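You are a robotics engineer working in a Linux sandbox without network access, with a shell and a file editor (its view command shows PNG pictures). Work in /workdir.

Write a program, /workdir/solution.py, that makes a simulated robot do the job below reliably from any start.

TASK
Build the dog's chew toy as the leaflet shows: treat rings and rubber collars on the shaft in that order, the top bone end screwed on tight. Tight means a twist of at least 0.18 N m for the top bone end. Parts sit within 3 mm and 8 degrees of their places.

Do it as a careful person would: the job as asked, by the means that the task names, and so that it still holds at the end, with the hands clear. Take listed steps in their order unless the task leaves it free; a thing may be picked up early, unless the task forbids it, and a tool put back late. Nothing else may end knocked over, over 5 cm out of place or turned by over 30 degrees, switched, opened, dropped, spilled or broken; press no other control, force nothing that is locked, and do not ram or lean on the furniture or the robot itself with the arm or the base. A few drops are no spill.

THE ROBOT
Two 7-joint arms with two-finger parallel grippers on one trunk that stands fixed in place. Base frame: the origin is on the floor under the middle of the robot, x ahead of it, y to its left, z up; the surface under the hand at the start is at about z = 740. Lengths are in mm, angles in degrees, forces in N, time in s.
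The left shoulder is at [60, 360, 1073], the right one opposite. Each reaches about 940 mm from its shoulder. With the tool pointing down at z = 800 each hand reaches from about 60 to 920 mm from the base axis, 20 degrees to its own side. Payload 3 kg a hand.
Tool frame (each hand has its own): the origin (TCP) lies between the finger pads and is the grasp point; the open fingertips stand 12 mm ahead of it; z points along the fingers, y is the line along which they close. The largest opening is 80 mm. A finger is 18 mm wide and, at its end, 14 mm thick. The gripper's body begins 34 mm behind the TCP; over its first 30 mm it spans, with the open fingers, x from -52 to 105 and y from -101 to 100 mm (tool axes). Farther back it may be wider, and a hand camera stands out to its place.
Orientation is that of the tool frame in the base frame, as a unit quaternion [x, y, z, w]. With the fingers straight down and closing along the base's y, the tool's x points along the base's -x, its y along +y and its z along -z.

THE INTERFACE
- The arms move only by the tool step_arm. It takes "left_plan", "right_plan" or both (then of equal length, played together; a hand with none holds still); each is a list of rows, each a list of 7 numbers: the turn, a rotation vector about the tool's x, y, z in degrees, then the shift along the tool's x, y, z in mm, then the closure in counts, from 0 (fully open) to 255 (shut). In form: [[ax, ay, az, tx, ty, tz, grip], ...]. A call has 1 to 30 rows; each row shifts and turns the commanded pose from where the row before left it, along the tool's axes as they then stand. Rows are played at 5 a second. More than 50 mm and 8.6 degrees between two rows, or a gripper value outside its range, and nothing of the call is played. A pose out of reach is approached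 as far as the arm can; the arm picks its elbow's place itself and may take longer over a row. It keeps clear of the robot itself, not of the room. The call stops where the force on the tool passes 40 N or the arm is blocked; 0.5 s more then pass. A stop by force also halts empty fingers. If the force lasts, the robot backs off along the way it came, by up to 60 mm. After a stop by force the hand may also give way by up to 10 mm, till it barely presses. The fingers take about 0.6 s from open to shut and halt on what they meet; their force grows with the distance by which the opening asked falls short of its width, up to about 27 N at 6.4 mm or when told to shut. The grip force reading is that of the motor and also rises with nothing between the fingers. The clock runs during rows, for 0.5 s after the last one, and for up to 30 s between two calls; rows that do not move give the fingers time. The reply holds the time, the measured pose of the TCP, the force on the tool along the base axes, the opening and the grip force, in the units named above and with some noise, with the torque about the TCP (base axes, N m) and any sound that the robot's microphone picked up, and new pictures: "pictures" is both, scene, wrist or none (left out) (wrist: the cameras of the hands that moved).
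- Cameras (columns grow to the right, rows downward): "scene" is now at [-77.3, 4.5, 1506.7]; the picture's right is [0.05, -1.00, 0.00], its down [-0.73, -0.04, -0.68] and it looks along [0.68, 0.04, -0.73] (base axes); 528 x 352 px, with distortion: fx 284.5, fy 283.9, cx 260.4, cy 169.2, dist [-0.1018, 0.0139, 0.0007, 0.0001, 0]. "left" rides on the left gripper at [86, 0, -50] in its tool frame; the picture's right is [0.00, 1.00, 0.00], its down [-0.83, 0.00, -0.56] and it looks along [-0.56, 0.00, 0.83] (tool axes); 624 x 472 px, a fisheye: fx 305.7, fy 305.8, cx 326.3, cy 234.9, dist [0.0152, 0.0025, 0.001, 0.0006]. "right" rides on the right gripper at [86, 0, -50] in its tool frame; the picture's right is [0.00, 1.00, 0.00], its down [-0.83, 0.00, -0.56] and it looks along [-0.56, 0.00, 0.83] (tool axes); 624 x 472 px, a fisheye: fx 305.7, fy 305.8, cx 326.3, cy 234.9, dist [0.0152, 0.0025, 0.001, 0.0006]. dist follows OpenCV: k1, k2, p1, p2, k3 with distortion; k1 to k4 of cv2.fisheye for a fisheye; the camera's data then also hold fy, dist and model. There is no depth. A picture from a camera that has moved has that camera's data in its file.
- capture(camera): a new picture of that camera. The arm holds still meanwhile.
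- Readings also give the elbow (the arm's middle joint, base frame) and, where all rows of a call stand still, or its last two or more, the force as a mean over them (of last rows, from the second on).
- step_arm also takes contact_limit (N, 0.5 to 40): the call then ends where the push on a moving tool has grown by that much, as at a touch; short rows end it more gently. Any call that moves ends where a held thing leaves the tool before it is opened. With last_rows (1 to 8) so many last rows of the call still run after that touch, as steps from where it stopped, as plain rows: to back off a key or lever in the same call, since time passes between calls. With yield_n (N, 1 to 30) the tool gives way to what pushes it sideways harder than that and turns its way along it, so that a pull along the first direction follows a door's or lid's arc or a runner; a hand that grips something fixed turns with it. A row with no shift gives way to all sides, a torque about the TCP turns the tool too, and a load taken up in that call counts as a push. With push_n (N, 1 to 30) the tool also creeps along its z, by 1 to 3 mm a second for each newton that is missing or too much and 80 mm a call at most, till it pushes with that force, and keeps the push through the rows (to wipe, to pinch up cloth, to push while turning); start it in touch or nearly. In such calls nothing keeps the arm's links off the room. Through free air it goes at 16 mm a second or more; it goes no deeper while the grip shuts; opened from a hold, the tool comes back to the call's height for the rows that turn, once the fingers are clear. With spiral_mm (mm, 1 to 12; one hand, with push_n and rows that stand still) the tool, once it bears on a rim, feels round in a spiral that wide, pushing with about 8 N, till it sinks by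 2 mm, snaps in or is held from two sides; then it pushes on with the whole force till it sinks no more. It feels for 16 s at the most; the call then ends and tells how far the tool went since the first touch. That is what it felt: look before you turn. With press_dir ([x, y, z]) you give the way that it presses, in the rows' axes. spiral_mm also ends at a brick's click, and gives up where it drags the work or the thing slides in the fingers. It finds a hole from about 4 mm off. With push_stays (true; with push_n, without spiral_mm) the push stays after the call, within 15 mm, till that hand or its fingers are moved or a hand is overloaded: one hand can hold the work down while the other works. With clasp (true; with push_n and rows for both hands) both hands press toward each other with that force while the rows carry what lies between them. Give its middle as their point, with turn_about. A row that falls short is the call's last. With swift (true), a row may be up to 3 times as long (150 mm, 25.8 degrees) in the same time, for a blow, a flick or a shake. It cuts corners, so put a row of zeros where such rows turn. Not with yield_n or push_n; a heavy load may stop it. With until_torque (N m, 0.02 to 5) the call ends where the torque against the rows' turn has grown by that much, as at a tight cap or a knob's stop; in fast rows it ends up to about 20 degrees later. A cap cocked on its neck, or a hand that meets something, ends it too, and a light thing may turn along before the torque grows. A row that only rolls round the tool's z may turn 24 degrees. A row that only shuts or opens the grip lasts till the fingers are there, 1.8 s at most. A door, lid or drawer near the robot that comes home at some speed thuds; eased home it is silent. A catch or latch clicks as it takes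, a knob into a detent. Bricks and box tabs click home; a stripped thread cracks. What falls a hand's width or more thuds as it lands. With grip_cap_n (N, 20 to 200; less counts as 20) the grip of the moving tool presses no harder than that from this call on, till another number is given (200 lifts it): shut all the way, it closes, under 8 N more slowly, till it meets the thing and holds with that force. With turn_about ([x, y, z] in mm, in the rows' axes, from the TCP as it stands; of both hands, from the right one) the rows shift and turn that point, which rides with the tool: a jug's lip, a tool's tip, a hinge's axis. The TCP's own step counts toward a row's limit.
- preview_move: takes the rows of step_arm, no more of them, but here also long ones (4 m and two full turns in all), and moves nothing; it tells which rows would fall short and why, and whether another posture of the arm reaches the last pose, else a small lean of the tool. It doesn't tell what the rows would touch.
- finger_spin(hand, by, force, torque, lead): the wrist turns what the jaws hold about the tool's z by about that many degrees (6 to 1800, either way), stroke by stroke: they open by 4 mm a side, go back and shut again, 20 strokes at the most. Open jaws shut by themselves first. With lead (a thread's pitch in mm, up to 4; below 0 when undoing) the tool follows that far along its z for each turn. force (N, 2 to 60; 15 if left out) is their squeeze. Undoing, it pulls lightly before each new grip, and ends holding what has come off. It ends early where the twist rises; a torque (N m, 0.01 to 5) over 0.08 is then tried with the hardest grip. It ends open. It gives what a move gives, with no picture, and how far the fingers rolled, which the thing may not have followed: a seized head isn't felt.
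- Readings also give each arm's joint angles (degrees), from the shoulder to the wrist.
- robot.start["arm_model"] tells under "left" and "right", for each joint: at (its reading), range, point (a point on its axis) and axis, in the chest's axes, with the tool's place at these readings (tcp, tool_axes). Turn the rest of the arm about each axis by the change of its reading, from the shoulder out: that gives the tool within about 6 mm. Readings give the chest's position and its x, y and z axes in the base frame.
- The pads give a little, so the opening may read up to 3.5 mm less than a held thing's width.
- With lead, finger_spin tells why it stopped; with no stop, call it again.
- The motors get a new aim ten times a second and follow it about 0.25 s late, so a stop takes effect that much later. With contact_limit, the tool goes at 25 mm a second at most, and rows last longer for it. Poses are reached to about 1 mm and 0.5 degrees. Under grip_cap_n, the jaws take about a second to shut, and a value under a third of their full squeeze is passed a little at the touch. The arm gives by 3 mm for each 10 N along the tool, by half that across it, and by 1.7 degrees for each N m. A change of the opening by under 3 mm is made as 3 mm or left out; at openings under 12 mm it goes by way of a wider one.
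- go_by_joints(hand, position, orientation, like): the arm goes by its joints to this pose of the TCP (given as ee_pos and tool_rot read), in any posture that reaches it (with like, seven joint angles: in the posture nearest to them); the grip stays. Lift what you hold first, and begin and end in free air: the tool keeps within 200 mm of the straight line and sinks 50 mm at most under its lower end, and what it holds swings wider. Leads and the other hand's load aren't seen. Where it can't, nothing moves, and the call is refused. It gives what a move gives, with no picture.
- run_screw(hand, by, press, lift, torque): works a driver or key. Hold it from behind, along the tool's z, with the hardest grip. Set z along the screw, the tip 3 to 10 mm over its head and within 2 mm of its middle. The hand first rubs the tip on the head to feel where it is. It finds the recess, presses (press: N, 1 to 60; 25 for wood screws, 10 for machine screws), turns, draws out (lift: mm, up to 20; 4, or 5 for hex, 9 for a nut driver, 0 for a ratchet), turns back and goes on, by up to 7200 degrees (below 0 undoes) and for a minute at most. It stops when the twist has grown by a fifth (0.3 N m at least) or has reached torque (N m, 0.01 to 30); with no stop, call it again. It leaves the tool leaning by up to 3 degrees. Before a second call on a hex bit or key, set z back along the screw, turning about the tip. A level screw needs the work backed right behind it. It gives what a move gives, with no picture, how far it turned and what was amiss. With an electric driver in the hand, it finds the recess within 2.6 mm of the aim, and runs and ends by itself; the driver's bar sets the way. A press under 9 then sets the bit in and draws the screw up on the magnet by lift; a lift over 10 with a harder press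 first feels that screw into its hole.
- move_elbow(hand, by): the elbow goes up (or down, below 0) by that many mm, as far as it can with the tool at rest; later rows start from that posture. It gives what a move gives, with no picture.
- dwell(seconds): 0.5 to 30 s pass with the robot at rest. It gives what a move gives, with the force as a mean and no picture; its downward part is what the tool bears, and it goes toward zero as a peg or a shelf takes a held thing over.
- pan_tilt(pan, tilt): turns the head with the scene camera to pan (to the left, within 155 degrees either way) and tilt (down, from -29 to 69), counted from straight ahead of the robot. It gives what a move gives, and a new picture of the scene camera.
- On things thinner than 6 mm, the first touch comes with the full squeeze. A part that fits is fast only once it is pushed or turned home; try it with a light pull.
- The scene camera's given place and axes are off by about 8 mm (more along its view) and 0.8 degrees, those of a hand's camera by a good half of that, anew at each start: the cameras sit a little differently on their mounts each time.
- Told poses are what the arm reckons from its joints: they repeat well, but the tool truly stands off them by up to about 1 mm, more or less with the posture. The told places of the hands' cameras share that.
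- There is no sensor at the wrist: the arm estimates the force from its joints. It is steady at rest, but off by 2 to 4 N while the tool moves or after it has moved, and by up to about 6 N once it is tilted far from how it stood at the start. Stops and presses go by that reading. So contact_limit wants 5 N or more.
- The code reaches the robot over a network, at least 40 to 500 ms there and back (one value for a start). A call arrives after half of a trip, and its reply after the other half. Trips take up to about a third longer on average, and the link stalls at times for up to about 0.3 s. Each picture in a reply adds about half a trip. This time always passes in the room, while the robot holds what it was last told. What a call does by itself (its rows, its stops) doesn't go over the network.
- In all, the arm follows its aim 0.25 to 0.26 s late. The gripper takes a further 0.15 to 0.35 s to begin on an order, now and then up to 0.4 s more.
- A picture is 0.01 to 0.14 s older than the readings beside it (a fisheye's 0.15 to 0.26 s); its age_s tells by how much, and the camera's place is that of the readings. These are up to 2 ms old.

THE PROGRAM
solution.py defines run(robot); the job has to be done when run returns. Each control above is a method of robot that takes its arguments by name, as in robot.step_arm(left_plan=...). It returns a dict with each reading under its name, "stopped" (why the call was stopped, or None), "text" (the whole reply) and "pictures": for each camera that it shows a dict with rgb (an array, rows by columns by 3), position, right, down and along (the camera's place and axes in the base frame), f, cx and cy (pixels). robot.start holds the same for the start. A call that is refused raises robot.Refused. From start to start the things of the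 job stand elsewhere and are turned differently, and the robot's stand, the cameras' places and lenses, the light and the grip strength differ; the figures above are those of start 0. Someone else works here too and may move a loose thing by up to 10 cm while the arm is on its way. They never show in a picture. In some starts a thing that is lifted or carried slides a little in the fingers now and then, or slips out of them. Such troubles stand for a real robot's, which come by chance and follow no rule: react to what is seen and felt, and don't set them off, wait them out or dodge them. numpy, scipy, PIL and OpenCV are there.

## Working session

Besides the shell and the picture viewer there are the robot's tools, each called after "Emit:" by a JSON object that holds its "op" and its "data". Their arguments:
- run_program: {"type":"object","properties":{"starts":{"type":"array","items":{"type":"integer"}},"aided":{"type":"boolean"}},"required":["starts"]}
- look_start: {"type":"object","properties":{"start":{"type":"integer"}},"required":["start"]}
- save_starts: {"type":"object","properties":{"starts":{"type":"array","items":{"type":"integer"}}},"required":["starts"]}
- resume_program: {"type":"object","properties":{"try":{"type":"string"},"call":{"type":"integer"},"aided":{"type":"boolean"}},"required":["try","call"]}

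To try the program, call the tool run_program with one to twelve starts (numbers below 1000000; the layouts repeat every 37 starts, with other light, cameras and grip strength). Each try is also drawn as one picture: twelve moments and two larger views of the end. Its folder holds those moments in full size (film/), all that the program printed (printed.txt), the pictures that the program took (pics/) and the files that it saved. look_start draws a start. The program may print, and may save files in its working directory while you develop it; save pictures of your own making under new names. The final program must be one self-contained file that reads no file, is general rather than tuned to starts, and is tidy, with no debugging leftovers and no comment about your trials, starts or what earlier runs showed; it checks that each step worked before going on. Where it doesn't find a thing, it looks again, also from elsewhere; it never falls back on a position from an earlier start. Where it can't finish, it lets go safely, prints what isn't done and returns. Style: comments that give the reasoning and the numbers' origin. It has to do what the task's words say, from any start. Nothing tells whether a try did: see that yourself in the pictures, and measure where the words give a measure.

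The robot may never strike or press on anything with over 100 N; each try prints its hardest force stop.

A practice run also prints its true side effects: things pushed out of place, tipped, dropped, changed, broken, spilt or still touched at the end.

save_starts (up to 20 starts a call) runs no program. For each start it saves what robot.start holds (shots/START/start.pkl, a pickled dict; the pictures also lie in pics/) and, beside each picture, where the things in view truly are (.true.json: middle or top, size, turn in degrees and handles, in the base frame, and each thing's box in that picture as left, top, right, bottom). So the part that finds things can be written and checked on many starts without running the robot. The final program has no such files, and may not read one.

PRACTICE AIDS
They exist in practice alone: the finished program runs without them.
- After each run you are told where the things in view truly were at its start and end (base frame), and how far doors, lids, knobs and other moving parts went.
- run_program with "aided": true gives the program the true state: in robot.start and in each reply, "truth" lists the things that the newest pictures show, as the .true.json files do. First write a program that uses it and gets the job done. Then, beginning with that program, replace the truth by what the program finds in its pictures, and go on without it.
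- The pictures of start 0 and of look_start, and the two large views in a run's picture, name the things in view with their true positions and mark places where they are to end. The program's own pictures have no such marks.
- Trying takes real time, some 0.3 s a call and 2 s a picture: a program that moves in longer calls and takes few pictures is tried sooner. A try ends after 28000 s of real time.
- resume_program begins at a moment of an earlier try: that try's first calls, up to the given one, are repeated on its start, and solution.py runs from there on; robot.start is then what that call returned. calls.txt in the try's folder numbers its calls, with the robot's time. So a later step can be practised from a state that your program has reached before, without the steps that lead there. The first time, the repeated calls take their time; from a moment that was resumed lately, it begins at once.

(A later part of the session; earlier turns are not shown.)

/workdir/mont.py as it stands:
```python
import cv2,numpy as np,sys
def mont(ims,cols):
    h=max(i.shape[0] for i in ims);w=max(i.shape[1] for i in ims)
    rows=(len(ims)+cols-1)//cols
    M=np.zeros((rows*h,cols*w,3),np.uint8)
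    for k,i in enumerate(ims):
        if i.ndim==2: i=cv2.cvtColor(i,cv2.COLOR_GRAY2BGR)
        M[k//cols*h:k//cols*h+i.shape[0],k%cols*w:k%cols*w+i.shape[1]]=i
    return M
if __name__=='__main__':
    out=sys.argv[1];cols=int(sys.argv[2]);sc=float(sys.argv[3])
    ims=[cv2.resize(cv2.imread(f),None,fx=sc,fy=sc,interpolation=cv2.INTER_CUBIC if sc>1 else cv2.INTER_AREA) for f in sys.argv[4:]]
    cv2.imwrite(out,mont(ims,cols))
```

View /workdir/v/a.png

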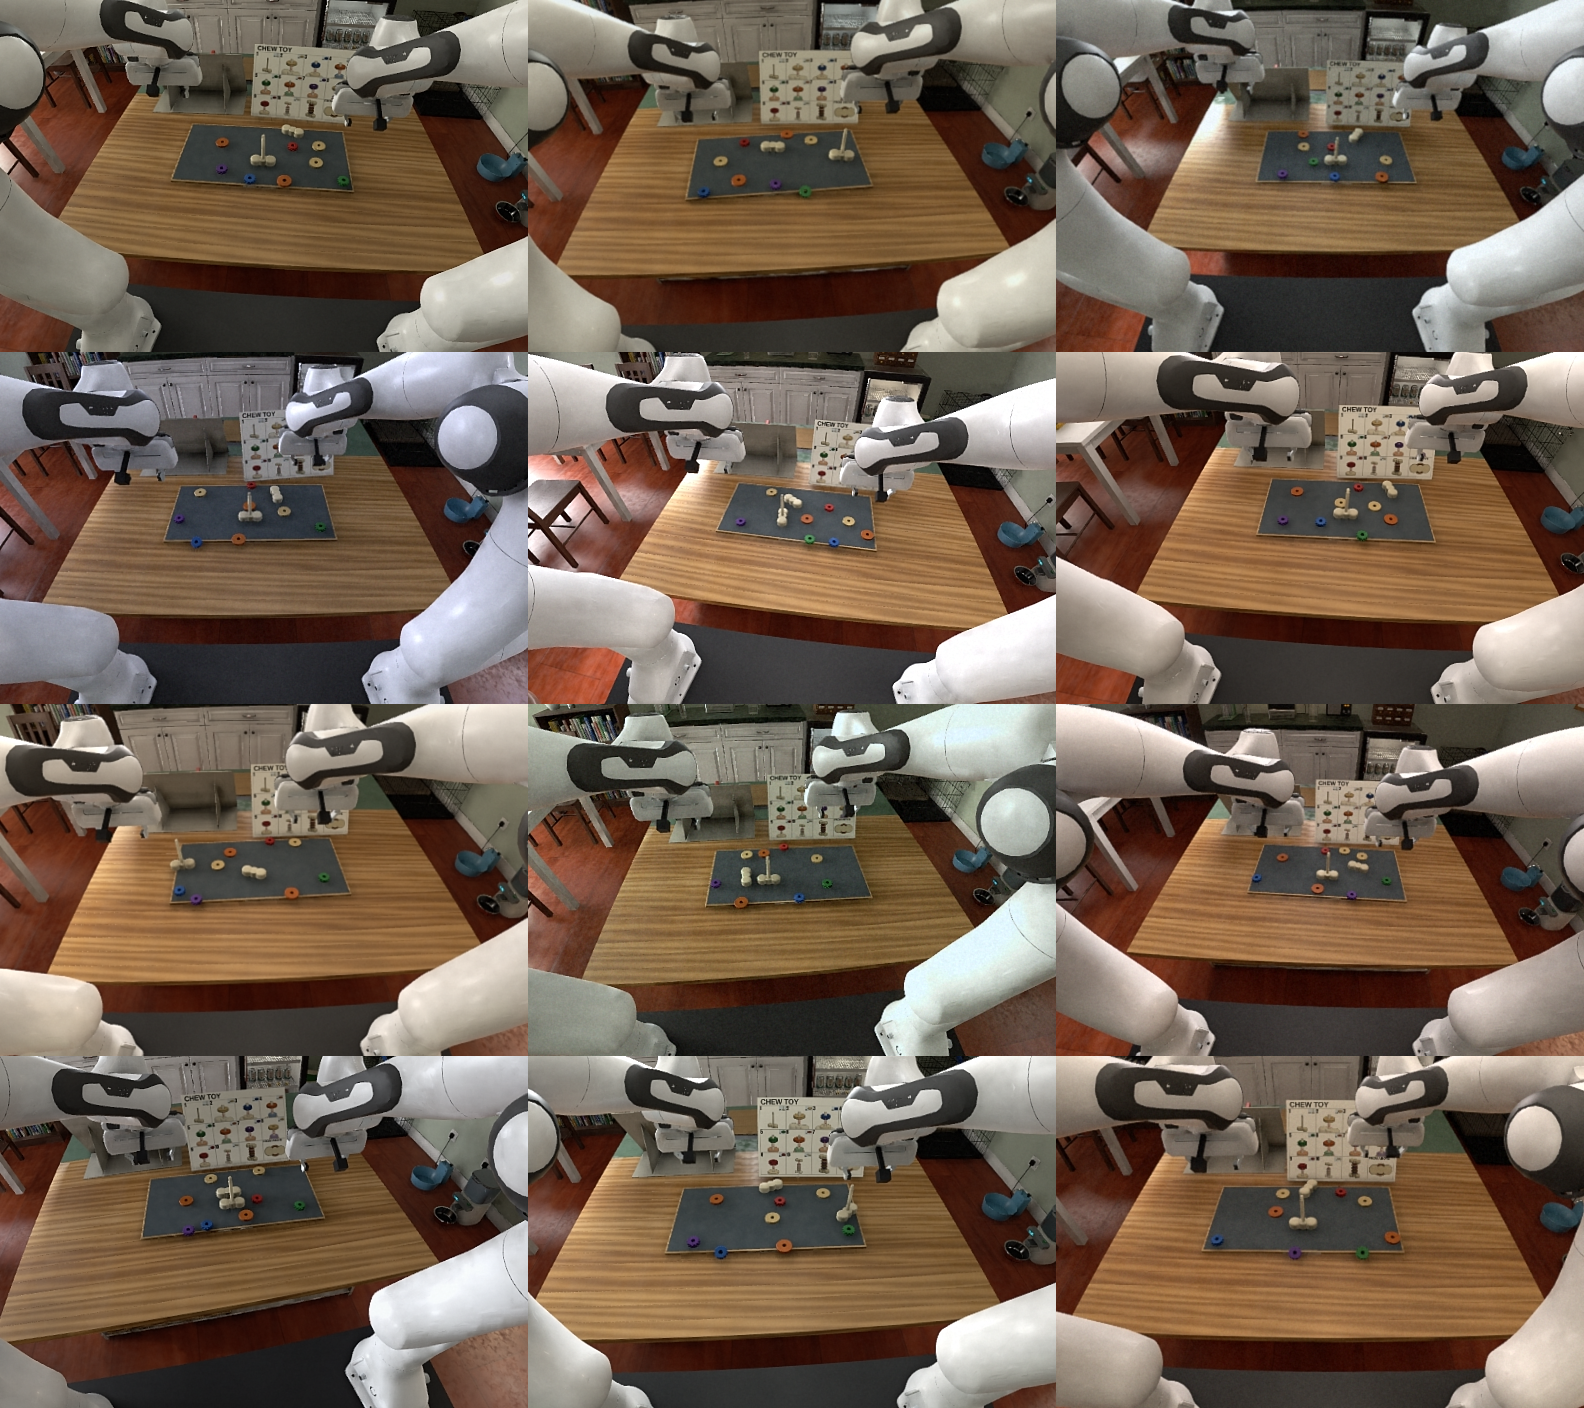

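```bash
cd /workdir; cat > tab.py <<'E'
import json,pickle,numpy as np
for s in range(37):
    T={}
    for c in ('scene','left','right'):
        TT=json.load(open(f'shots/{s}/pics/000_{c}.true.json'))['things']
        for t in TT: T[(t['name'],tuple(t['centre']))]=t
    T=list(T.values())
    parts=[t for t in T if 'ring' in t['name'] or 'collar' in t['name']]
    sh=[t for t in T if t['name']=='bone shaft'][0]; top=[t for t in T if t['name']=='top bone end'][0]
    P=np.array([t['centre'][:2] for t in parts])
    D=np.linalg.norm(P[:,None]-P[None],axis=2)+np.eye(len(P))*1e3
    print(s,len(parts),'x',P[:,0].min(),P[:,0].max(),'y',P[:,1].min(),P[:,1].max(),'mind',D.min().round(),'shaft',np.linalg.norm(P-sh['centre'][:2],axis=1).min().round(),'top',np.linalg.norm(P-top['centre'][:2],axis=1).min().round(),'st',np.linalg.norm(np.subtract(sh['centre'][:2],top['centre'][:2])).round(),[(t['name'],t['centre'],t['tilt']) for t in T if t['tilt'] or (t in parts and t['foot_top_z'][0]!=752)], [(t['name'],t['centre'],t['yaw']) for t in T if t not in parts and t['name'] not in ('bone shaft','top bone end','chew toy parts board')])
E
python3 tab.py
cat > solution.py <<'E'
import numpy as np, time
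from scipy.spatial.transform import Rotation as Rot
def run(robot):
    st={'r':robot.start}
    def pose(h): 
        r=st['r']; return np.array(r[h+'_ee_pos']),Rot.from_quat(r[h+'_tool_rot']).as_matrix()
    def go(h,p,R,g=0,pic=None):
        p0,R0=pose(h)
        rv=Rot.from_matrix(R0.T@R).as_rotvec()
        n=int(max(np.linalg.norm(p-p0)/40,np.degrees(np.linalg.norm(rv))/8,1))+1
        rows=[];Rc=R0
        for i in range(n):
            rows.append(list(np.degrees(rv/n))+list(Rc.T@(p-p0)/n)+[g]);Rc=Rc@Rot.from_rotvec(rv/n).as_matrix()
        rows.append([0]*6+[g])
        r=robot.step_arm(**{h+'_plan':rows}); st['r']=r
        print(r['text']); print('want',p)
        return r
    D=np.diag([-1.,1,-1])
    def pitch(a): return Rot.from_euler('y',-a,degrees=True).as_matrix()@D
    T={t['name']:t for t in robot.start['truth']}
    print(robot.start['truth'])
    go('right',np.array([700,-130,1050.]),pitch(30)); r=robot.capture(camera='right'); print(r.keys())
    go('right',np.array([800,-130,1000.]),pitch(40)); robot.capture(camera='right')
    go('right',np.array([880,-200,930.]),pitch(35)); robot.capture(camera='right')
    go('right',np.array([880,-60,930.]),pitch(35)); robot.capture(camera='right')
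    go('right',np.array([780,-60,950.]),pitch(0)); robot.capture(camera='right')
    go('right',np.array([808,-65,820.]),pitch(0)); robot.capture(camera='right')
    go('right',np.array([721,-64,820.]),pitch(0)); robot.capture(camera='right')
    go('right',np.array([721,-64,950.]),pitch(0)); 
    go('right',np.array([635,45,950.]),pitch(0)); robot.capture(camera='right')
    go('right',np.array([635,45,905.]),pitch(0)); robot.capture(camera='right')
    go('right',np.array([560,45,950.]),pitch(0)); robot.capture(camera='right')
    go('right',np.array([560,45,860.]),pitch(30)); robot.capture(camera='right')
E
```

```text
0 8 x 546.0 734.0 y -237.0 211.0 mind 94.0 shaft 98.0 top 87.0 st 205.0 [] []
1 8 x 562.0 871.0 y -142.0 245.0 mind 104.0 shaft 144.0 top 101.0 st 262.0 [('green rubber collar', [562.0, -93.0, 757.0], 29)] []
2 8 x 547.0 809.0 y -284.0 144.0 mind 87.0 shaft 84.0 top 137.0 st 188.0 [] []
3 8 x 516.0 828.0 y -234.0 307.0 mind 127.0 shaft 66.0 top 100.0 st 167.0 [('blue rubber collar', [516.0, 222.0, 756.0], 27)] [('chew toy leaflet', [996.0, -138.0, 873.0], -83.0)]
4 8 x 532.0 796.0 y -232.0 280.0 mind 93.0 shaft 101.0 top 117.0 st 109.0 [] []
5 8 x 539.0 795.0 y -218.0 180.0 mind 87.0 shaft 65.0 top 118.0 st 236.0 [] []
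6 8 x 528.0 829.0 y -276.0 244.0 mind 75.0 shaft 131.0 top 146.0 st 277.0 [] []
7 8 x 528.0 832.0 y -235.0 205.0 mind 76.0 shaft 149.0 top 123.0 st 93.0 [] []
8 8 x 578.0 857.0 y -284.0 259.0 mind 87.0 shaft 83.0 top 85.0 st 145.0 [] []
9 8 x 590.0 863.0 y -314.0 88.0 mind 64.0 shaft 75.0 top 111.0 st 60.0 [] []
10 8 x 512.0 769.0 y -250.0 253.0 mind 84.0 shaft 80.0 top 89.0 st 303.0 [('blue rubber collar', [512.0, 162.0, 757.0], 30)] []
11 8 x 513.0 792.0 y -229.0 333.0 mind 97.0 shaft 115.0 top 95.0 st 178.0 [('green rubber collar', [513.0, -127.0, 757.0], 29), ('purple rubber collar', [513.0, 81.0, 756.0], 28)] [('chew toy leaflet', [975.0, -80.0, 873.0], -90.0)]
12 8 x 528.0 792.0 y -192.0 279.0 mind 80.0 shaft 94.0 top 146.0 st 290.0 [] []
13 8 x 563.0 871.0 y -324.0 96.0 mind 95.0 shaft 144.0 top 114.0 st 371.0 [('sweet potato ring', [563.0, -232.0, 755.0], 25)] []
14 8 x 529.0 819.0 y -332.0 143.0 mind 83.0 shaft 108.0 top 120.0 st 99.0 [] []
15 8 x 533.0 803.0 y -135.0 286.0 mind 71.0 shaft 96.0 top 97.0 st 184.0 [] []
16 8 x 576.0 779.0 y -166.0 270.0 mind 88.0 shaft 109.0 top 107.0 st 445.0 [] []
17 8 x 583.0 849.0 y -275.0 53.0 mind 86.0 shaft 92.0 top 96.0 st 161.0 [] []
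18 8 x 516.0 823.0 y -121.0 248.0 mind 77.0 shaft 120.0 top 100.0 st 147.0 [('blue rubber collar', [516.0, 225.0, 757.0], 32), ('purple rubber collar', [518.0, 25.0, 756.0], 26)] []
19 8 x 580.0 843.0 y -255.0 252.0 mind 98.0 shaft 81.0 top 97.0 st 191.0 [] []
20 8 x 563.0 855.0 y -206.0 279.0 mind 96.0 shaft 111.0 top 104.0 st 169.0 [('sweet potato ring', [563.0, 138.0, 755.0], 26)] []
21 8 x 540.0 813.0 y -345.0 160.0 mind 84.0 shaft 98.0 top 107.0 st 97.0 [] []
22 8 x 522.0 812.0 y -362.0 184.0 mind 102.0 shaft 67.0 top 109.0 st 288.0 [] []
23 8 x 582.0 803.0 y -339.0 196.0 mind 117.0 shaft 89.0 top 106.0 st 160.0 [] []
24 8 x 517.0 804.0 y -191.0 233.0 mind 95.0 shaft 115.0 top 119.0 st 171.0 [('sweet potato ring', [517.0, -142.0, 755.0], 27)] [('chew toy leaflet', [972.0, -112.0, 873.0], -85.0)]
25 8 x 568.0 878.0 y -287.0 104.0 mind 86.0 shaft 83.0 top 90.0 st 216.0 [('blue rubber collar', [568.0, -7.0, 757.0], 32)] []
26 8 x 583.0 857.0 y -70.0 304.0 mind 78.0 shaft 109.0 top 88.0 st 136.0 [] []
27 8 x 517.0 800.0 y -186.0 239.0 mind 82.0 shaft 97.0 top 92.0 st 174.0 [('blue rubber collar', [520.0, 83.0, 758.0], 34), ('green rubber collar', [517.0, -61.0, 756.0], 28)] []
28 8 x 525.0 818.0 y -180.0 233.0 mind 79.0 shaft 99.0 top 124.0 st 200.0 [('green rubber collar', [525.0, -180.0, 756.0], 28)] []
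29 8 x 581.0 860.0 y -316.0 163.0 mind 91.0 shaft 99.0 top 113.0 st 127.0 [] []
30 8 x 522.0 809.0 y -102.0 322.0 mind 71.0 shaft 68.0 top 131.0 st 135.0 [('blue rubber collar', [522.0, 252.0, 757.0], 30)] [('chew toy leaflet', [975.0, -35.0, 873.0], -90.0)]
31 8 x 541.0 808.0 y -166.0 371.0 mind 106.0 shaft 140.0 top 109.0 st 116.0 [] [('chew toy leaflet', [1015.0, -75.0, 873.0], -92.0)]
32 8 x 568.0 860.0 y -108.0 320.0 mind 79.0 shaft 107.0 top 132.0 st 146.0 [('green rubber collar', [570.0, -26.0, 758.0], 34), ('purple rubber collar', [568.0, 202.0, 757.0], 30)] []
33 8 x 565.0 858.0 y -216.0 213.0 mind 87.0 shaft 75.0 top 96.0 st 275.0 [('sweet potato ring', [565.0, -216.0, 755.0], 26)] []
34 8 x 565.0 879.0 y -304.0 194.0 mind 83.0 shaft 101.0 top 86.0 st 127.0 [('purple rubber collar', [565.0, -148.0, 757.0], 29)] []
35 8 x 548.0 823.0 y -155.0 293.0 mind 77.0 shaft 91.0 top 98.0 st 173.0 [] []
36 8 x 523.0 820.0 y -240.0 292.0 mind 82.0 shaft 118.0 top 117.0 st 175.0 [('purple rubber collar', [523.0, -31.0, 757.0], 29)] []
```

Emit:
{"op": "run_program", "data": {"starts": [0], "aided": true}}

```text
start 0: the program ran to its end; ended at 23 s after 23 calls; force stops 0; side effects: none; picture: runs/004_start0/film.png
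truly, at the start (base frame, mm): bone shaft middle [635.0, 45.0, 819.0], turned -91.0 degrees; rawhide ring middle [734.0, -166.0, 756.0], turned -116.0 degrees; blue rubber collar middle [546.0, 86.0, 759.0], turned -93.0 degrees; sweet potato ring middle [729.0, 211.0, 756.0], turned 5.0 degrees; green rubber collar middle [558.0, -237.0, 759.0], turned -133.0 degrees; sweet potato ring middle [548.0, -33.0, 756.0], turned 124.0 degrees; purple rubber collar middle [586.0, 190.0, 759.0], turned 94.0 degrees; rawhide ring middle [642.0, -149.0, 756.0], turned 96.0 degrees; red rubber collar middle [721.0, -64.0, 759.0], turned 99.0 degrees; top bone end middle [808.0, -65.0, 765.0], turned -112.0 degrees; chew toy parts board middle [685.0, 44.0, 746.0], turned -91.0 degrees
truly, at the end (base frame, mm): bone shaft middle [635.0, 45.0, 819.0], turned -91.0 degrees; rawhide ring middle [734.0, -166.0, 756.0], turned -116.0 degrees; blue rubber collar middle [546.0, 86.0, 759.0], turned -93.0 degrees; sweet potato ring middle [729.0, 211.0, 756.0], turned 5.0 degrees; green rubber collar middle [558.0, -237.0, 759.0], turned -133.0 degrees; sweet potato ring middle [548.0, -33.0, 756.0], turned 124.0 degrees; purple rubber collar middle [586.0, 190.0, 759.0], turned 94.0 degrees; rawhide ring middle [642.0, -149.0, 756.0], turned 96.0 degrees; red rubber collar middle [721.0, -64.0, 759.0], turned 99.0 degrees; top bone end middle [808.0, -65.0, 765.0], turned -112.0 degrees; chew toy parts board middle [685.0, 44.0, 746.0], turned -91.0 degrees
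truly, parts that move: brown carton front top flap turns from 90 (shut) to 0 (open) degrees: 0 at the start, 0 to 0 on the way, 0 at the end
[0.0, 1.0, 0.0], [0.0, 0.0, 1.0]]
head pan, tilt: [3.0, 47.0]
want [635.  45. 950.]
clock: 19.3
left_ee_pos: [596.0, 314.1, 1064.8]
left_tool_rot: [0.0, 1.0, 0.0, 0.0]
left_contact_force: [-0.3, -1.1, 2.0]
left_moment: [0.05, 0.03, 0.11]
left_finger_gap: 80.0
left_grip_force: 0.1
left_joint angles: [4.5, -1.3, 0.4, 121.0, 0.0, 60.3, 4.9]
left_elbow: [134.9, 352.9, 1390.9]
right_ee_pos: [635.0, 45.4, 905.6]
right_tool_rot: [0.003, 1.0, 0.001, 0.003]
right_contact_force: [-0.2, 0.1, 0.6]
right_moment: [-0.05, 0.01, -0.05]
right_finger_gap: 80.0
right_grip_force: 0.1
right_joint angles: [20.6, 38.7, 18.0, 89.1, -13.9, 54.1, 43.4]
right_elbow: [293.0, -245.0, 1271.1]
right joints allow a turn about the tool's z of: [100.0, -270.0]
chest position: [-0.0, -0.0, 1073.1]
chest axes: [[1.0, 0.0, 0.0], [0.0, 1.0, 0.0], [0.0, 0.0, 1.0]]
head pan, tilt: [3.0, 47.0]
want [635.  45. 905.]
clock: 21.1
left_ee_pos: [595.9, 313.8, 1064.8]
left_tool_rot: [0.0, 1.0, 0.0, 0.0]
left_contact_force: [-0.5, -0.4, 2.3]
left_moment: [-0.09, -0.03, 0.09]
left_finger_gap: 80.0
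left_grip_force: 0.0
left_joint angles: [4.5, -1.2, 0.4, 121.0, 0.0, 60.3, 4.9]
left_elbow: [134.9, 352.9, 1390.9]
right_ee_pos: [560.3, 44.5, 950.0]
right_tool_rot: [0.0, 1.0, 0.001, 0.0]
right_contact_force: [-0.1, 0.8, 0.4]
right_moment: [-0.05, 0.07, -0.02]
right_finger_gap: 80.0
right_grip_force: 0.0
right_joint angles: [20.1, 25.1, 20.8, 104.4, -10.8, 52.4, 45.8]
right_elbow: [241.1, -262.1, 1326.0]
right joints allow a turn about the tool's z of: [80.0, -280.0]
chest position: [-0.1, -0.0, 1073.1]
chest axes: [[1.0, 0.0, 0.0], [0.0, 1.0, 0.0], [0.0, 0.0, 1.0]]
head pan, tilt: [3.0, 47.0]
want [560.  45. 950.]
clock: 23.0
left_ee_pos: [595.9, 313.9, 1064.8]
left_tool_rot: [0.0, 1.0, 0.0, 0.0]
left_contact_force: [-0.7, -0.6, 2.6]
left_moment: [-0.09, -0.04, 0.11]
left_finger_gap: 80.0
left_grip_force: 0.0
left_joint angles: [4.5, -1.2, 0.4, 121.0, 0.0, 60.3, 4.9]
left_elbow: [134.9, 352.9, 1390.9]
right_ee_pos: [559.3, 44.5, 859.8]
right_tool_rot: [-0.001, 0.966, 0.001, 0.257]
right_contact_force: [1.1, 1.5, -0.5]
right_moment: [-0.11, 0.22, -0.02]
right_finger_gap: 80.0
right_grip_force: 0.1
right_joint angles: [40.7, 28.7, -2.6, 116.8, -58.9, 19.7, 92.3]
right_elbow: [232.2, -216.9, 1311.3]
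right joints allow a turn about the tool's z of: [110.0, -310.0]
chest position: [-0.0, -0.0, 1073.1]
chest axes: [[1.0, 0.0, 0.0], [0.0, 1.0, 0.0], [0.0, 0.0, 1.0]]
head pan, tilt: [3.0, 47.0]
want [560.  45. 860.]
```

```bash
cd /workdir; ls runs/004_start0 runs/004_start0/pics; head -c 3000 runs/004_start0/printed.txt | tail -c 1200; grep dict_keys runs/004_start0/printed.txt; cat runs/004_start0/calls.txt | head -5; f=($(ls runs/004_start0/pics/*right.png)); python3 mont.py v/a.png 2 1.4 ${f[@]:1:4}
```

```text
runs/004_start0:
calls.txt
film
film.png
pics
printed.txt
solution.py

runs/004_start0/pics:
000_left.json
000_left.png
000_right.json
000_right.png
000_scene.json
000_scene.png
002_right.json
002_right.png
004_right.json
004_right.png
007_right.json
007_right.png
009_right.json
009_right.png
011_right.json
011_right.png
014_right.json
014_right.png
016_right.json
016_right.png
020_right.json
020_right.png
022_right.json
022_right.png
024_right.json
024_right.png
027_right.json
027_right.png
left_joint angles: [4.5, -1.3, 0.4, 121.0, 0.0, 60.3, 4.9]
left_elbow: [134.8, 353.9, 1391.0]
right_ee_pos: [699.8, -130.1, 1049.7]
right_tool_rot: [0.001, 0.967, -0.003, 0.256]
right_contact_force: [0.4, -0.1, 0.0]
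right_moment: [-0.02, -0.02, 0.08]
right_finger_gap: 80.0
right_grip_force: 0.0
right_joint angles: [14.8, 13.4, 5.6, 113.7, -25.6, 27.2, 40.3]
right_elbow: [205.8, -313.2, 1360.9]
right joints allow a turn about the tool's z of: [80.0, -260.0]
chest position: [0.1, -0.0, 1073.1]
chest axes: [[1.0, 0.0001, 0.0], [-0.0001, 1.0, 0.0], [0.0, 0.0, 1.0]]
head pan, tilt: [3.0, 47.0]
want [ 700. -130. 1050.]
dict_keys(['stopped', 'text', 'taken', 'truth', 'pictures'])
clock: 3.6
left_ee_pos: [595.9, 314.1, 1064.9]
left_tool_rot: [0.0, 1.0, 0.0, 0.0]
left_contact_force: [0.2, -0.4, 0.4]
left_moment: [0.0, 0.09, 0.07]
left_finger_gap: 80.0
left_grip_force: 0.1
left_joint angles: [4.5, -1.3, 0.4, 121.0, 0.0, 60.3, 4.9]
left_elbow: [134.8, 353.9, 1391.0]
right_ee_pos: [800.7, -129.7, 1000.9]
right_tool_rot: [-0.002, 0.939, 0.001, 0.345]
right_contact_force: [1.1, 1.4, -0.1]
right_moment: [-0.27, -0.05, -0.1]
right_finger_gap: 80.0
right_grip_force: 0.1
right_joint angles: [18.5, 3dict_keys(['stopped', 'text', 'taken', 'truth', 'pictures'])
1 1.9 s step_arm
2 2.0 s capture
3 3.6 s step_arm
4 3.8 s capture
5 5.7 s step_arm
```

View /workdir/v/a.png

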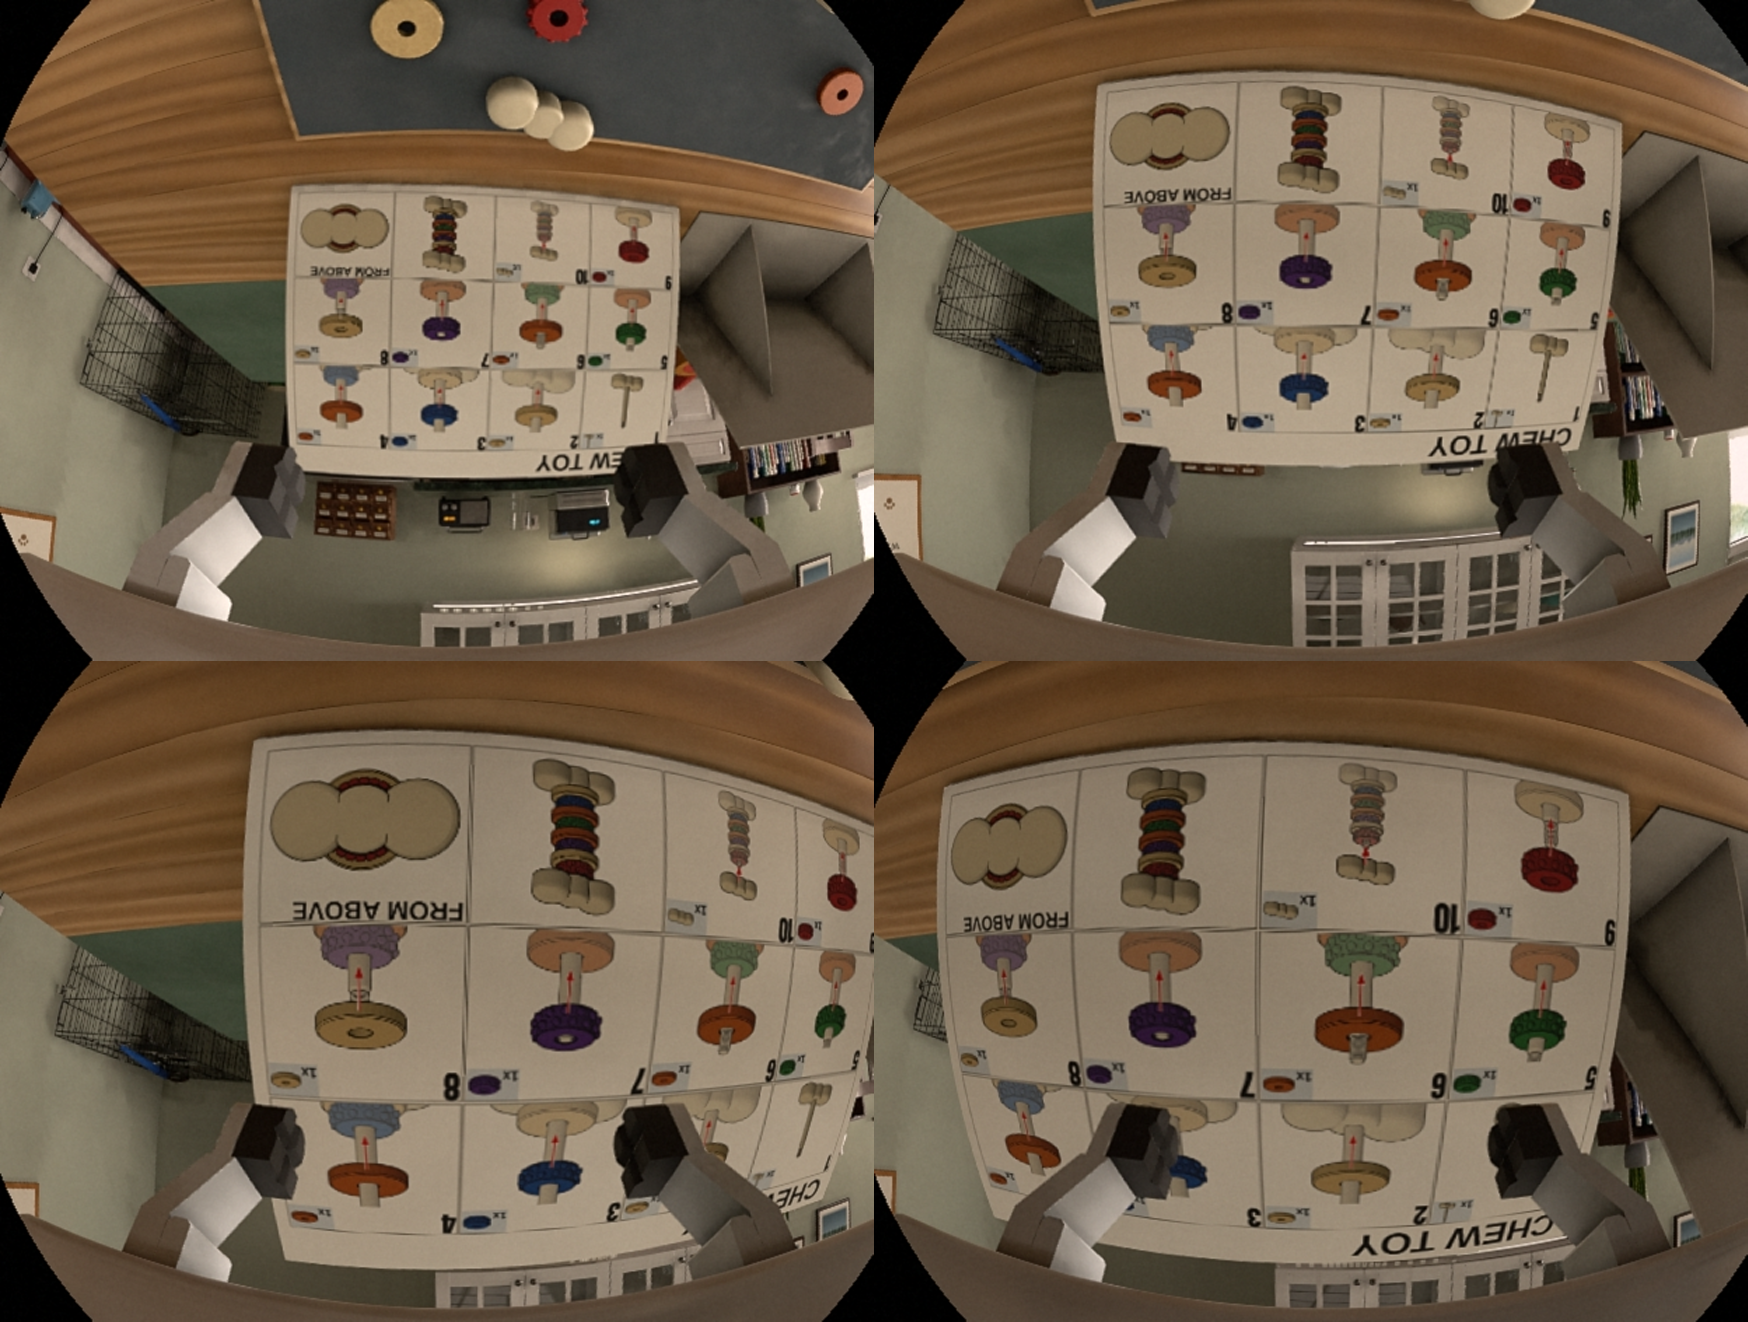

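```bash
cd /workdir; f=($(ls runs/004_start0/pics/*right.png)); python3 mont.py v/a.png 2 1.3 ${f[@]:6:6}
```

```text
(no output)
```

View /workdir/v/a.png

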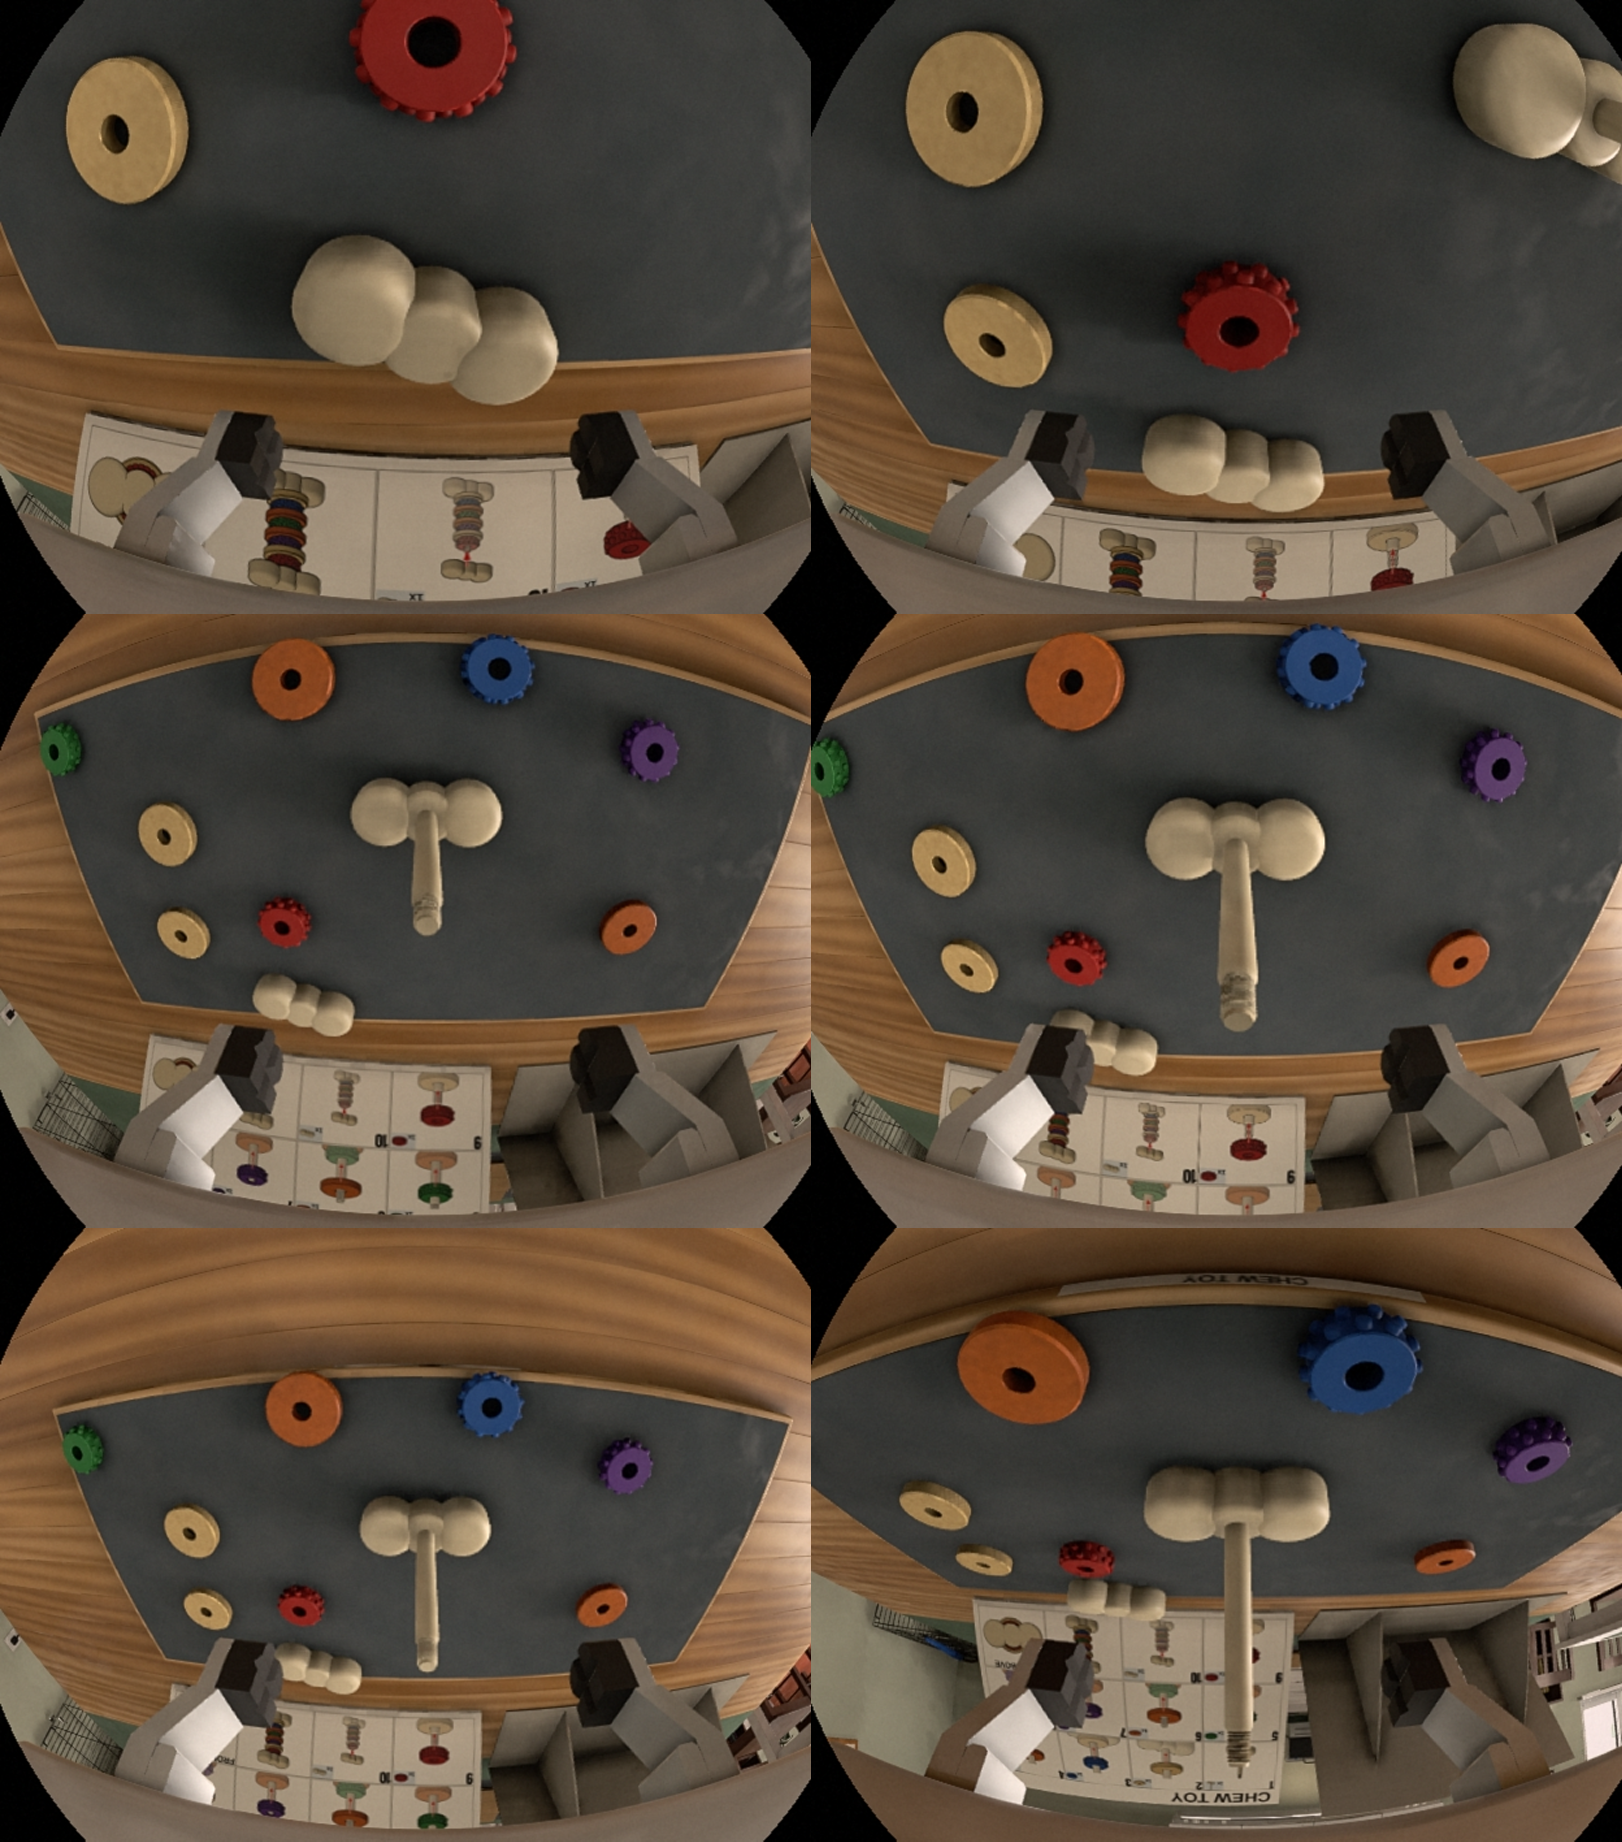

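View /workdir/runs/004_start0/film.png

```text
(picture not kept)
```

```bash
cd /workdir; cat > lib0.py <<'E'
import numpy as np, time
from scipy.spatial.transform import Rotation as Rot
D=np.diag([-1.,1,-1])
def RR(yaw=0,pitch=0,roll=0): return Rot.from_euler('ZYX',[yaw,-pitch,roll],degrees=True).as_matrix()@D
def cnt(mm): return float(np.clip((80-mm)/80*255,0,255))
class B:
    def __init__(s,robot): s.robot=robot; s.r=robot.start; s.g={'left':0,'right':0}
    def pose(s,h): return np.array(s.r[h+'_ee_pos']),Rot.from_quat(s.r[h+'_tool_rot']).as_matrix()
    def rep(s,h,tag=''):
        r=s.r
        extra=[l for l in r['text'].split('\n') if not l.startswith(('left_','right_','chest','head pan','clock','left joints','right joints'))]
        e=Rot.from_matrix(s.pose(h)[1]@D).as_euler('ZYX',degrees=True).round(1).tolist()
        print(tag,r['clock'],h,r[h+'_ee_pos'],e,'F',r[h+'_contact_force'],'M',r[h+'_moment'],'gap',r[h+'_finger_gap'],r[h+'_grip_force'],r['stopped'] or '',' | '.join(extra))
    def go(s,h,p,R=None,g=None,v=40,w=8,tag='',**kw):
        p0,R0=s.pose(h); p=np.array(p,float)
        if R is None: R=R0
        if g is not None: s.g[h]=cnt(g)
        rv=Rot.from_matrix(R0.T@R).as_rotvec()
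        n=int(max(np.linalg.norm(p-p0)/v,np.degrees(np.linalg.norm(rv))/w))+1
        rows=[];Rc=R0
        for i in range(n):
            rows.append(list(np.degrees(rv/n))+list(Rc.T@(p-p0)/n)+[s.g[h]]);Rc=Rc@Rot.from_rotvec(rv/n).as_matrix()
        rows.append([0]*6+[s.g[h]])
        while rows:
            s.r=s.robot.step_arm(**{h+'_plan':rows[:30]},**kw); rows=rows[30:]
            if s.r['stopped']: break
        s.rep(h,tag); return s.r
    def grip(s,h,g,**kw):
        s.g[h]=cnt(g); s.r=s.robot.step_arm(**{h+'_plan':[[0]*6+[s.g[h]]]*3},**kw); s.rep(h,'grip')
    def cap(s,h): return s.robot.capture(camera=h)
E
cat > e1.py <<'E'
def run(robot):
    b=B(robot)
    T=robot.start['truth']
    sh=np.array([t for t in T if t['name']=='bone shaft'][0]['centre'])
    h='right'
    b.go('left',[600,300,900],RR(-90,45)); b.cap('left')
    def place(p,z):
        b.go(h,[p[0],p[1],930],RR(),g=70)
        b.go(h,[p[0],p[1],790],RR())
        b.go(h,[p[0],p[1],765],RR(),v=5,contact_limit=6); 
        b.grip(h,0); b.cap(h)
        b.go(h,[p[0],p[1],930],RR()); b.cap(h)
        b.go(h,[sh[0],sh[1],930],RR())
        b.go(h,[sh[0],sh[1],905],RR(),v=10); b.cap(h); b.cap('left')
        b.go(h,[sh[0],sh[1],z],RR(),v=4,contact_limit=5); b.cap(h); b.cap('left')
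        b.grip(h,65); b.cap('left')
        b.go(h,[sh[0],sh[1],930],RR(),v=15); r=b.cap(h)
        print([(t['name'],t['centre'],t['tilt']) for t in r['truth'] if np.linalg.norm(np.array(t['centre'][:2])-sh[:2])<30])
    place([642,-149],800)
    place([546,86],810)
E
cat lib0.py e1.py > solution.py
```

```text
(no output)
```

Emit:
{"op": "run_program", "data": {"starts": [0], "aided": true}}

```text
start 0: the program ran to its end; ended at 48 s after 38 calls; force stops 0; side effects: none; picture: runs/005_start0/film.png
truly, at the start (base frame, mm): bone shaft middle [635.0, 45.0, 819.0], turned -91.0 degrees; rawhide ring middle [734.0, -166.0, 756.0], turned -116.0 degrees; blue rubber collar middle [546.0, 86.0, 759.0], turned -93.0 degrees; sweet potato ring middle [729.0, 211.0, 756.0], turned 5.0 degrees; green rubber collar middle [558.0, -237.0, 759.0], turned -133.0 degrees; sweet potato ring middle [548.0, -33.0, 756.0], turned 124.0 degrees; purple rubber collar middle [586.0, 190.0, 759.0], turned 94.0 degrees; rawhide ring middle [642.0, -149.0, 756.0], turned 96.0 degrees; red rubber collar middle [721.0, -64.0, 759.0], turned 99.0 degrees; top bone end middle [808.0, -65.0, 765.0], turned -112.0 degrees; chew toy parts board middle [685.0, 44.0, 746.0], turned -91.0 degrees
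truly, at the end (base frame, mm): bone shaft middle [635.0, 45.0, 819.0], turned -91.0 degrees; rawhide ring middle [734.0, -166.0, 756.0], turned -116.0 degrees; blue rubber collar middle [634.0, 45.0, 794.0], turned -89.0 degrees; sweet potato ring middle [729.0, 211.0, 756.0], turned 5.0 degrees; green rubber collar middle [558.0, -237.0, 759.0], turned -133.0 degrees; sweet potato ring middle [548.0, -33.0, 756.0], turned 124.0 degrees; purple rubber collar middle [586.0, 190.0, 759.0], turned 94.0 degrees; rawhide ring middle [635.0, 46.0, 782.0], turned 91.0 degrees; red rubber collar middle [721.0, -64.0, 759.0], turned 99.0 degrees; top bone end middle [808.0, -65.0, 765.0], turned -112.0 degrees; chew toy parts board middle [685.0, 44.0, 746.0], turned -91.0 degrees; chew toy leaflet middle [1011.0, -99.0, 873.0], turned -94.0 degrees
05] gap 48.6 26.7  
 15.7 right [634.9, 45.4, 929.4] [-0.0, 0.2, -0.2] F [-0.8, -0.3, -1.2] M [-0.05, -0.1, 0.06] gap 48.6 26.8  
 17.2 right [635.9, 44.3, 905.2] [-0.0, 0.1, -0.2] F [-0.3, 0.7, 0.2] M [-0.02, 0.0, 0.09] gap 48.6 26.3  
 21.6 right [635.9, 45.6, 851.9] [0.0, 0.2, 0.3] F [-0.9, 1.1, -0.2] M [-0.04, 0.08, 0.02] gap 48.6 26.8 stopped in row 16 (right hand): the force on the tool changed by as much as was asked; the commanded pose now lies on the row's line, as far along as the tool got stopped in row 16 (right hand): the force on the tool changed by as much as was asked; the commanded pose now lies on the row's line, as far along as the tool got
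grip 23.8 right [635.8, 44.4, 851.5] [0.0, 0.2, 0.3] F [-0.8, 1.1, -0.4] M [-0.11, -0.03, -0.04] gap 64.6 0.1  
 26.2 right [634.7, 45.3, 929.7] [-0.1, -0.3, -0.1] F [-0.4, 2.2, 0.5] M [-0.1, -0.17, 0.0] gap 64.6 0.1  
[('bone shaft', [635.0, 45.0, 819.0], 0), ('rawhide ring', [635.0, 46.0, 782.0], 0)]
 27.9 right [545.7, 86.5, 930.0] [-0.0, 0.1, -0.1] F [-0.4, 1.7, 0.0] M [-0.15, -0.05, -0.09] gap 69.8 0.1  
 29.6 right [546.3, 86.2, 789.8] [0.0, 0.2, 0.0] F [-0.6, 0.1, -0.6] M [0.02, -0.06, 0.04] gap 69.8 0.0  
 31.5 right [545.9, 85.9, 765.2] [0.0, -0.3, 0.0] F [0.3, 0.5, 0.0] M [0.04, 0.04, 0.09] gap 69.8 0.1  
grip 33.4 right [546.0, 86.0, 765.4] [0.0, -0.3, 0.0] F [0.4, 0.6, 0.2] M [0.05, 0.05, 0.1] gap 37.4 26.0  
 35.6 right [546.3, 85.5, 929.9] [-0.1, -0.1, 0.1] F [0.2, 1.1, 0.4] M [-0.19, 0.12, 0.02] gap 37.4 25.9  
 37.3 right [634.5, 44.3, 929.5] [0.0, 0.1, 0.1] F [-0.7, 1.0, -0.3] M [0.11, -0.05, 0.0] gap 37.4 25.8  
 38.8 right [635.0, 45.6, 905.0] [0.0, 0.1, 0.1] F [0.4, 0.3, -0.1] M [-0.03, -0.05, 0.06] gap 37.4 25.7  
 43.2 right [635.7, 45.6, 851.5] [0.0, 0.1, 0.1] F [-0.9, 1.5, 0.1] M [-0.16, -0.16, 0.12] gap 41.0 26.6 stopped in row 16 (right hand): the force on the tool changed by as much as was asked; the commanded pose now lies on the row's line, as far along as the tool got stopped in row 16 (right hand): the force on the tool changed by as much as was asked; the commanded pose now lies on the row's line, as far along as the tool got
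grip 45.4 right [635.7, 45.5, 851.5] [0.0, 0.1, 0.1] F [-0.9, 1.4, 0.0] M [-0.14, -0.19, 0.1] gap 65.0 0.0  
 47.7 right [634.7, 45.3, 929.9] [0.0, 0.0, -0.3] F [-0.7, 1.6, -0.7] M [-0.02, 0.0, -0.09] gap 65.0 0.0  
[('bone shaft', [635.0, 45.0, 819.0], 0), ('blue rubber collar', [634.0, 45.0, 794.0], 0), ('rawhide ring', [635.0, 46.0, 782.0], 0)]
```

```bash
cd /workdir; cut -c1-200 runs/005_start0/printed.txt | head -8; ls runs/005_start0/pics/*.png | xargs -n1 basename | tr '\n' ' '; f=($(ls runs/005_start0/pics/*.png)); python3 mont.py v/a.png 3 1 ${f[@]:3:9}
```

```text
 3.5 left [600.2, 299.4, 900.1] [-89.9, -45.0, -0.1] F [-0.8, 0.5, 0.8] M [-0.17, -0.21, 0.14] gap 80.0 0.0  
 5.7 right [641.8, -149.2, 929.3] [-0.2, -0.1, -0.3] F [0.3, 0.7, -0.2] M [-0.03, 0.07, 0.09] gap 70.1 0.0  
 7.5 right [642.2, -148.8, 791.0] [0.3, -0.0, 0.3] F [-0.7, 0.4, -0.3] M [-0.14, 0.02, -0.11] gap 70.1 0.1  
 9.6 right [641.8, -148.1, 765.4] [-0.2, -0.0, -0.2] F [0.3, 1.1, -0.2] M [-0.17, 0.05, 0.05] gap 70.1 0.1  
grip 11.2 right [641.8, -148.1, 765.3] [-0.2, -0.0, -0.2] F [0.5, 1.0, -0.1] M [-0.18, 0.06, 0.05] gap 48.6 27.4  
 13.4 right [642.2, -150.1, 929.3] [0.2, -0.1, 0.3] F [-0.4, 0.9, -0.5] M [-0.15, -0.01, 0.05] gap 48.6 26.7  
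 15.7 right [634.9, 45.4, 929.4] [-0.0, 0.2, -0.2] F [-0.8, -0.3, -1.2] M [-0.05, -0.1, 0.06] gap 48.6 26.8  
 17.2 right [635.9, 44.3, 905.2] [-0.0, 0.1, -0.2] F [-0.3, 0.7, 0.2] M [-0.02, 0.0, 0.09] gap 48.6 26.3  
000_left.png 000_right.png 000_scene.png 002_left.png 009_right.png 011_right.png 015_right.png 016_left.png 018_right.png 019_left.png 022_left.png 024_right.png 030_right.png 033_right.png 036_right.png 037_left.png 040_right.png 041_left.png 043_left.png 045_right.png 
```

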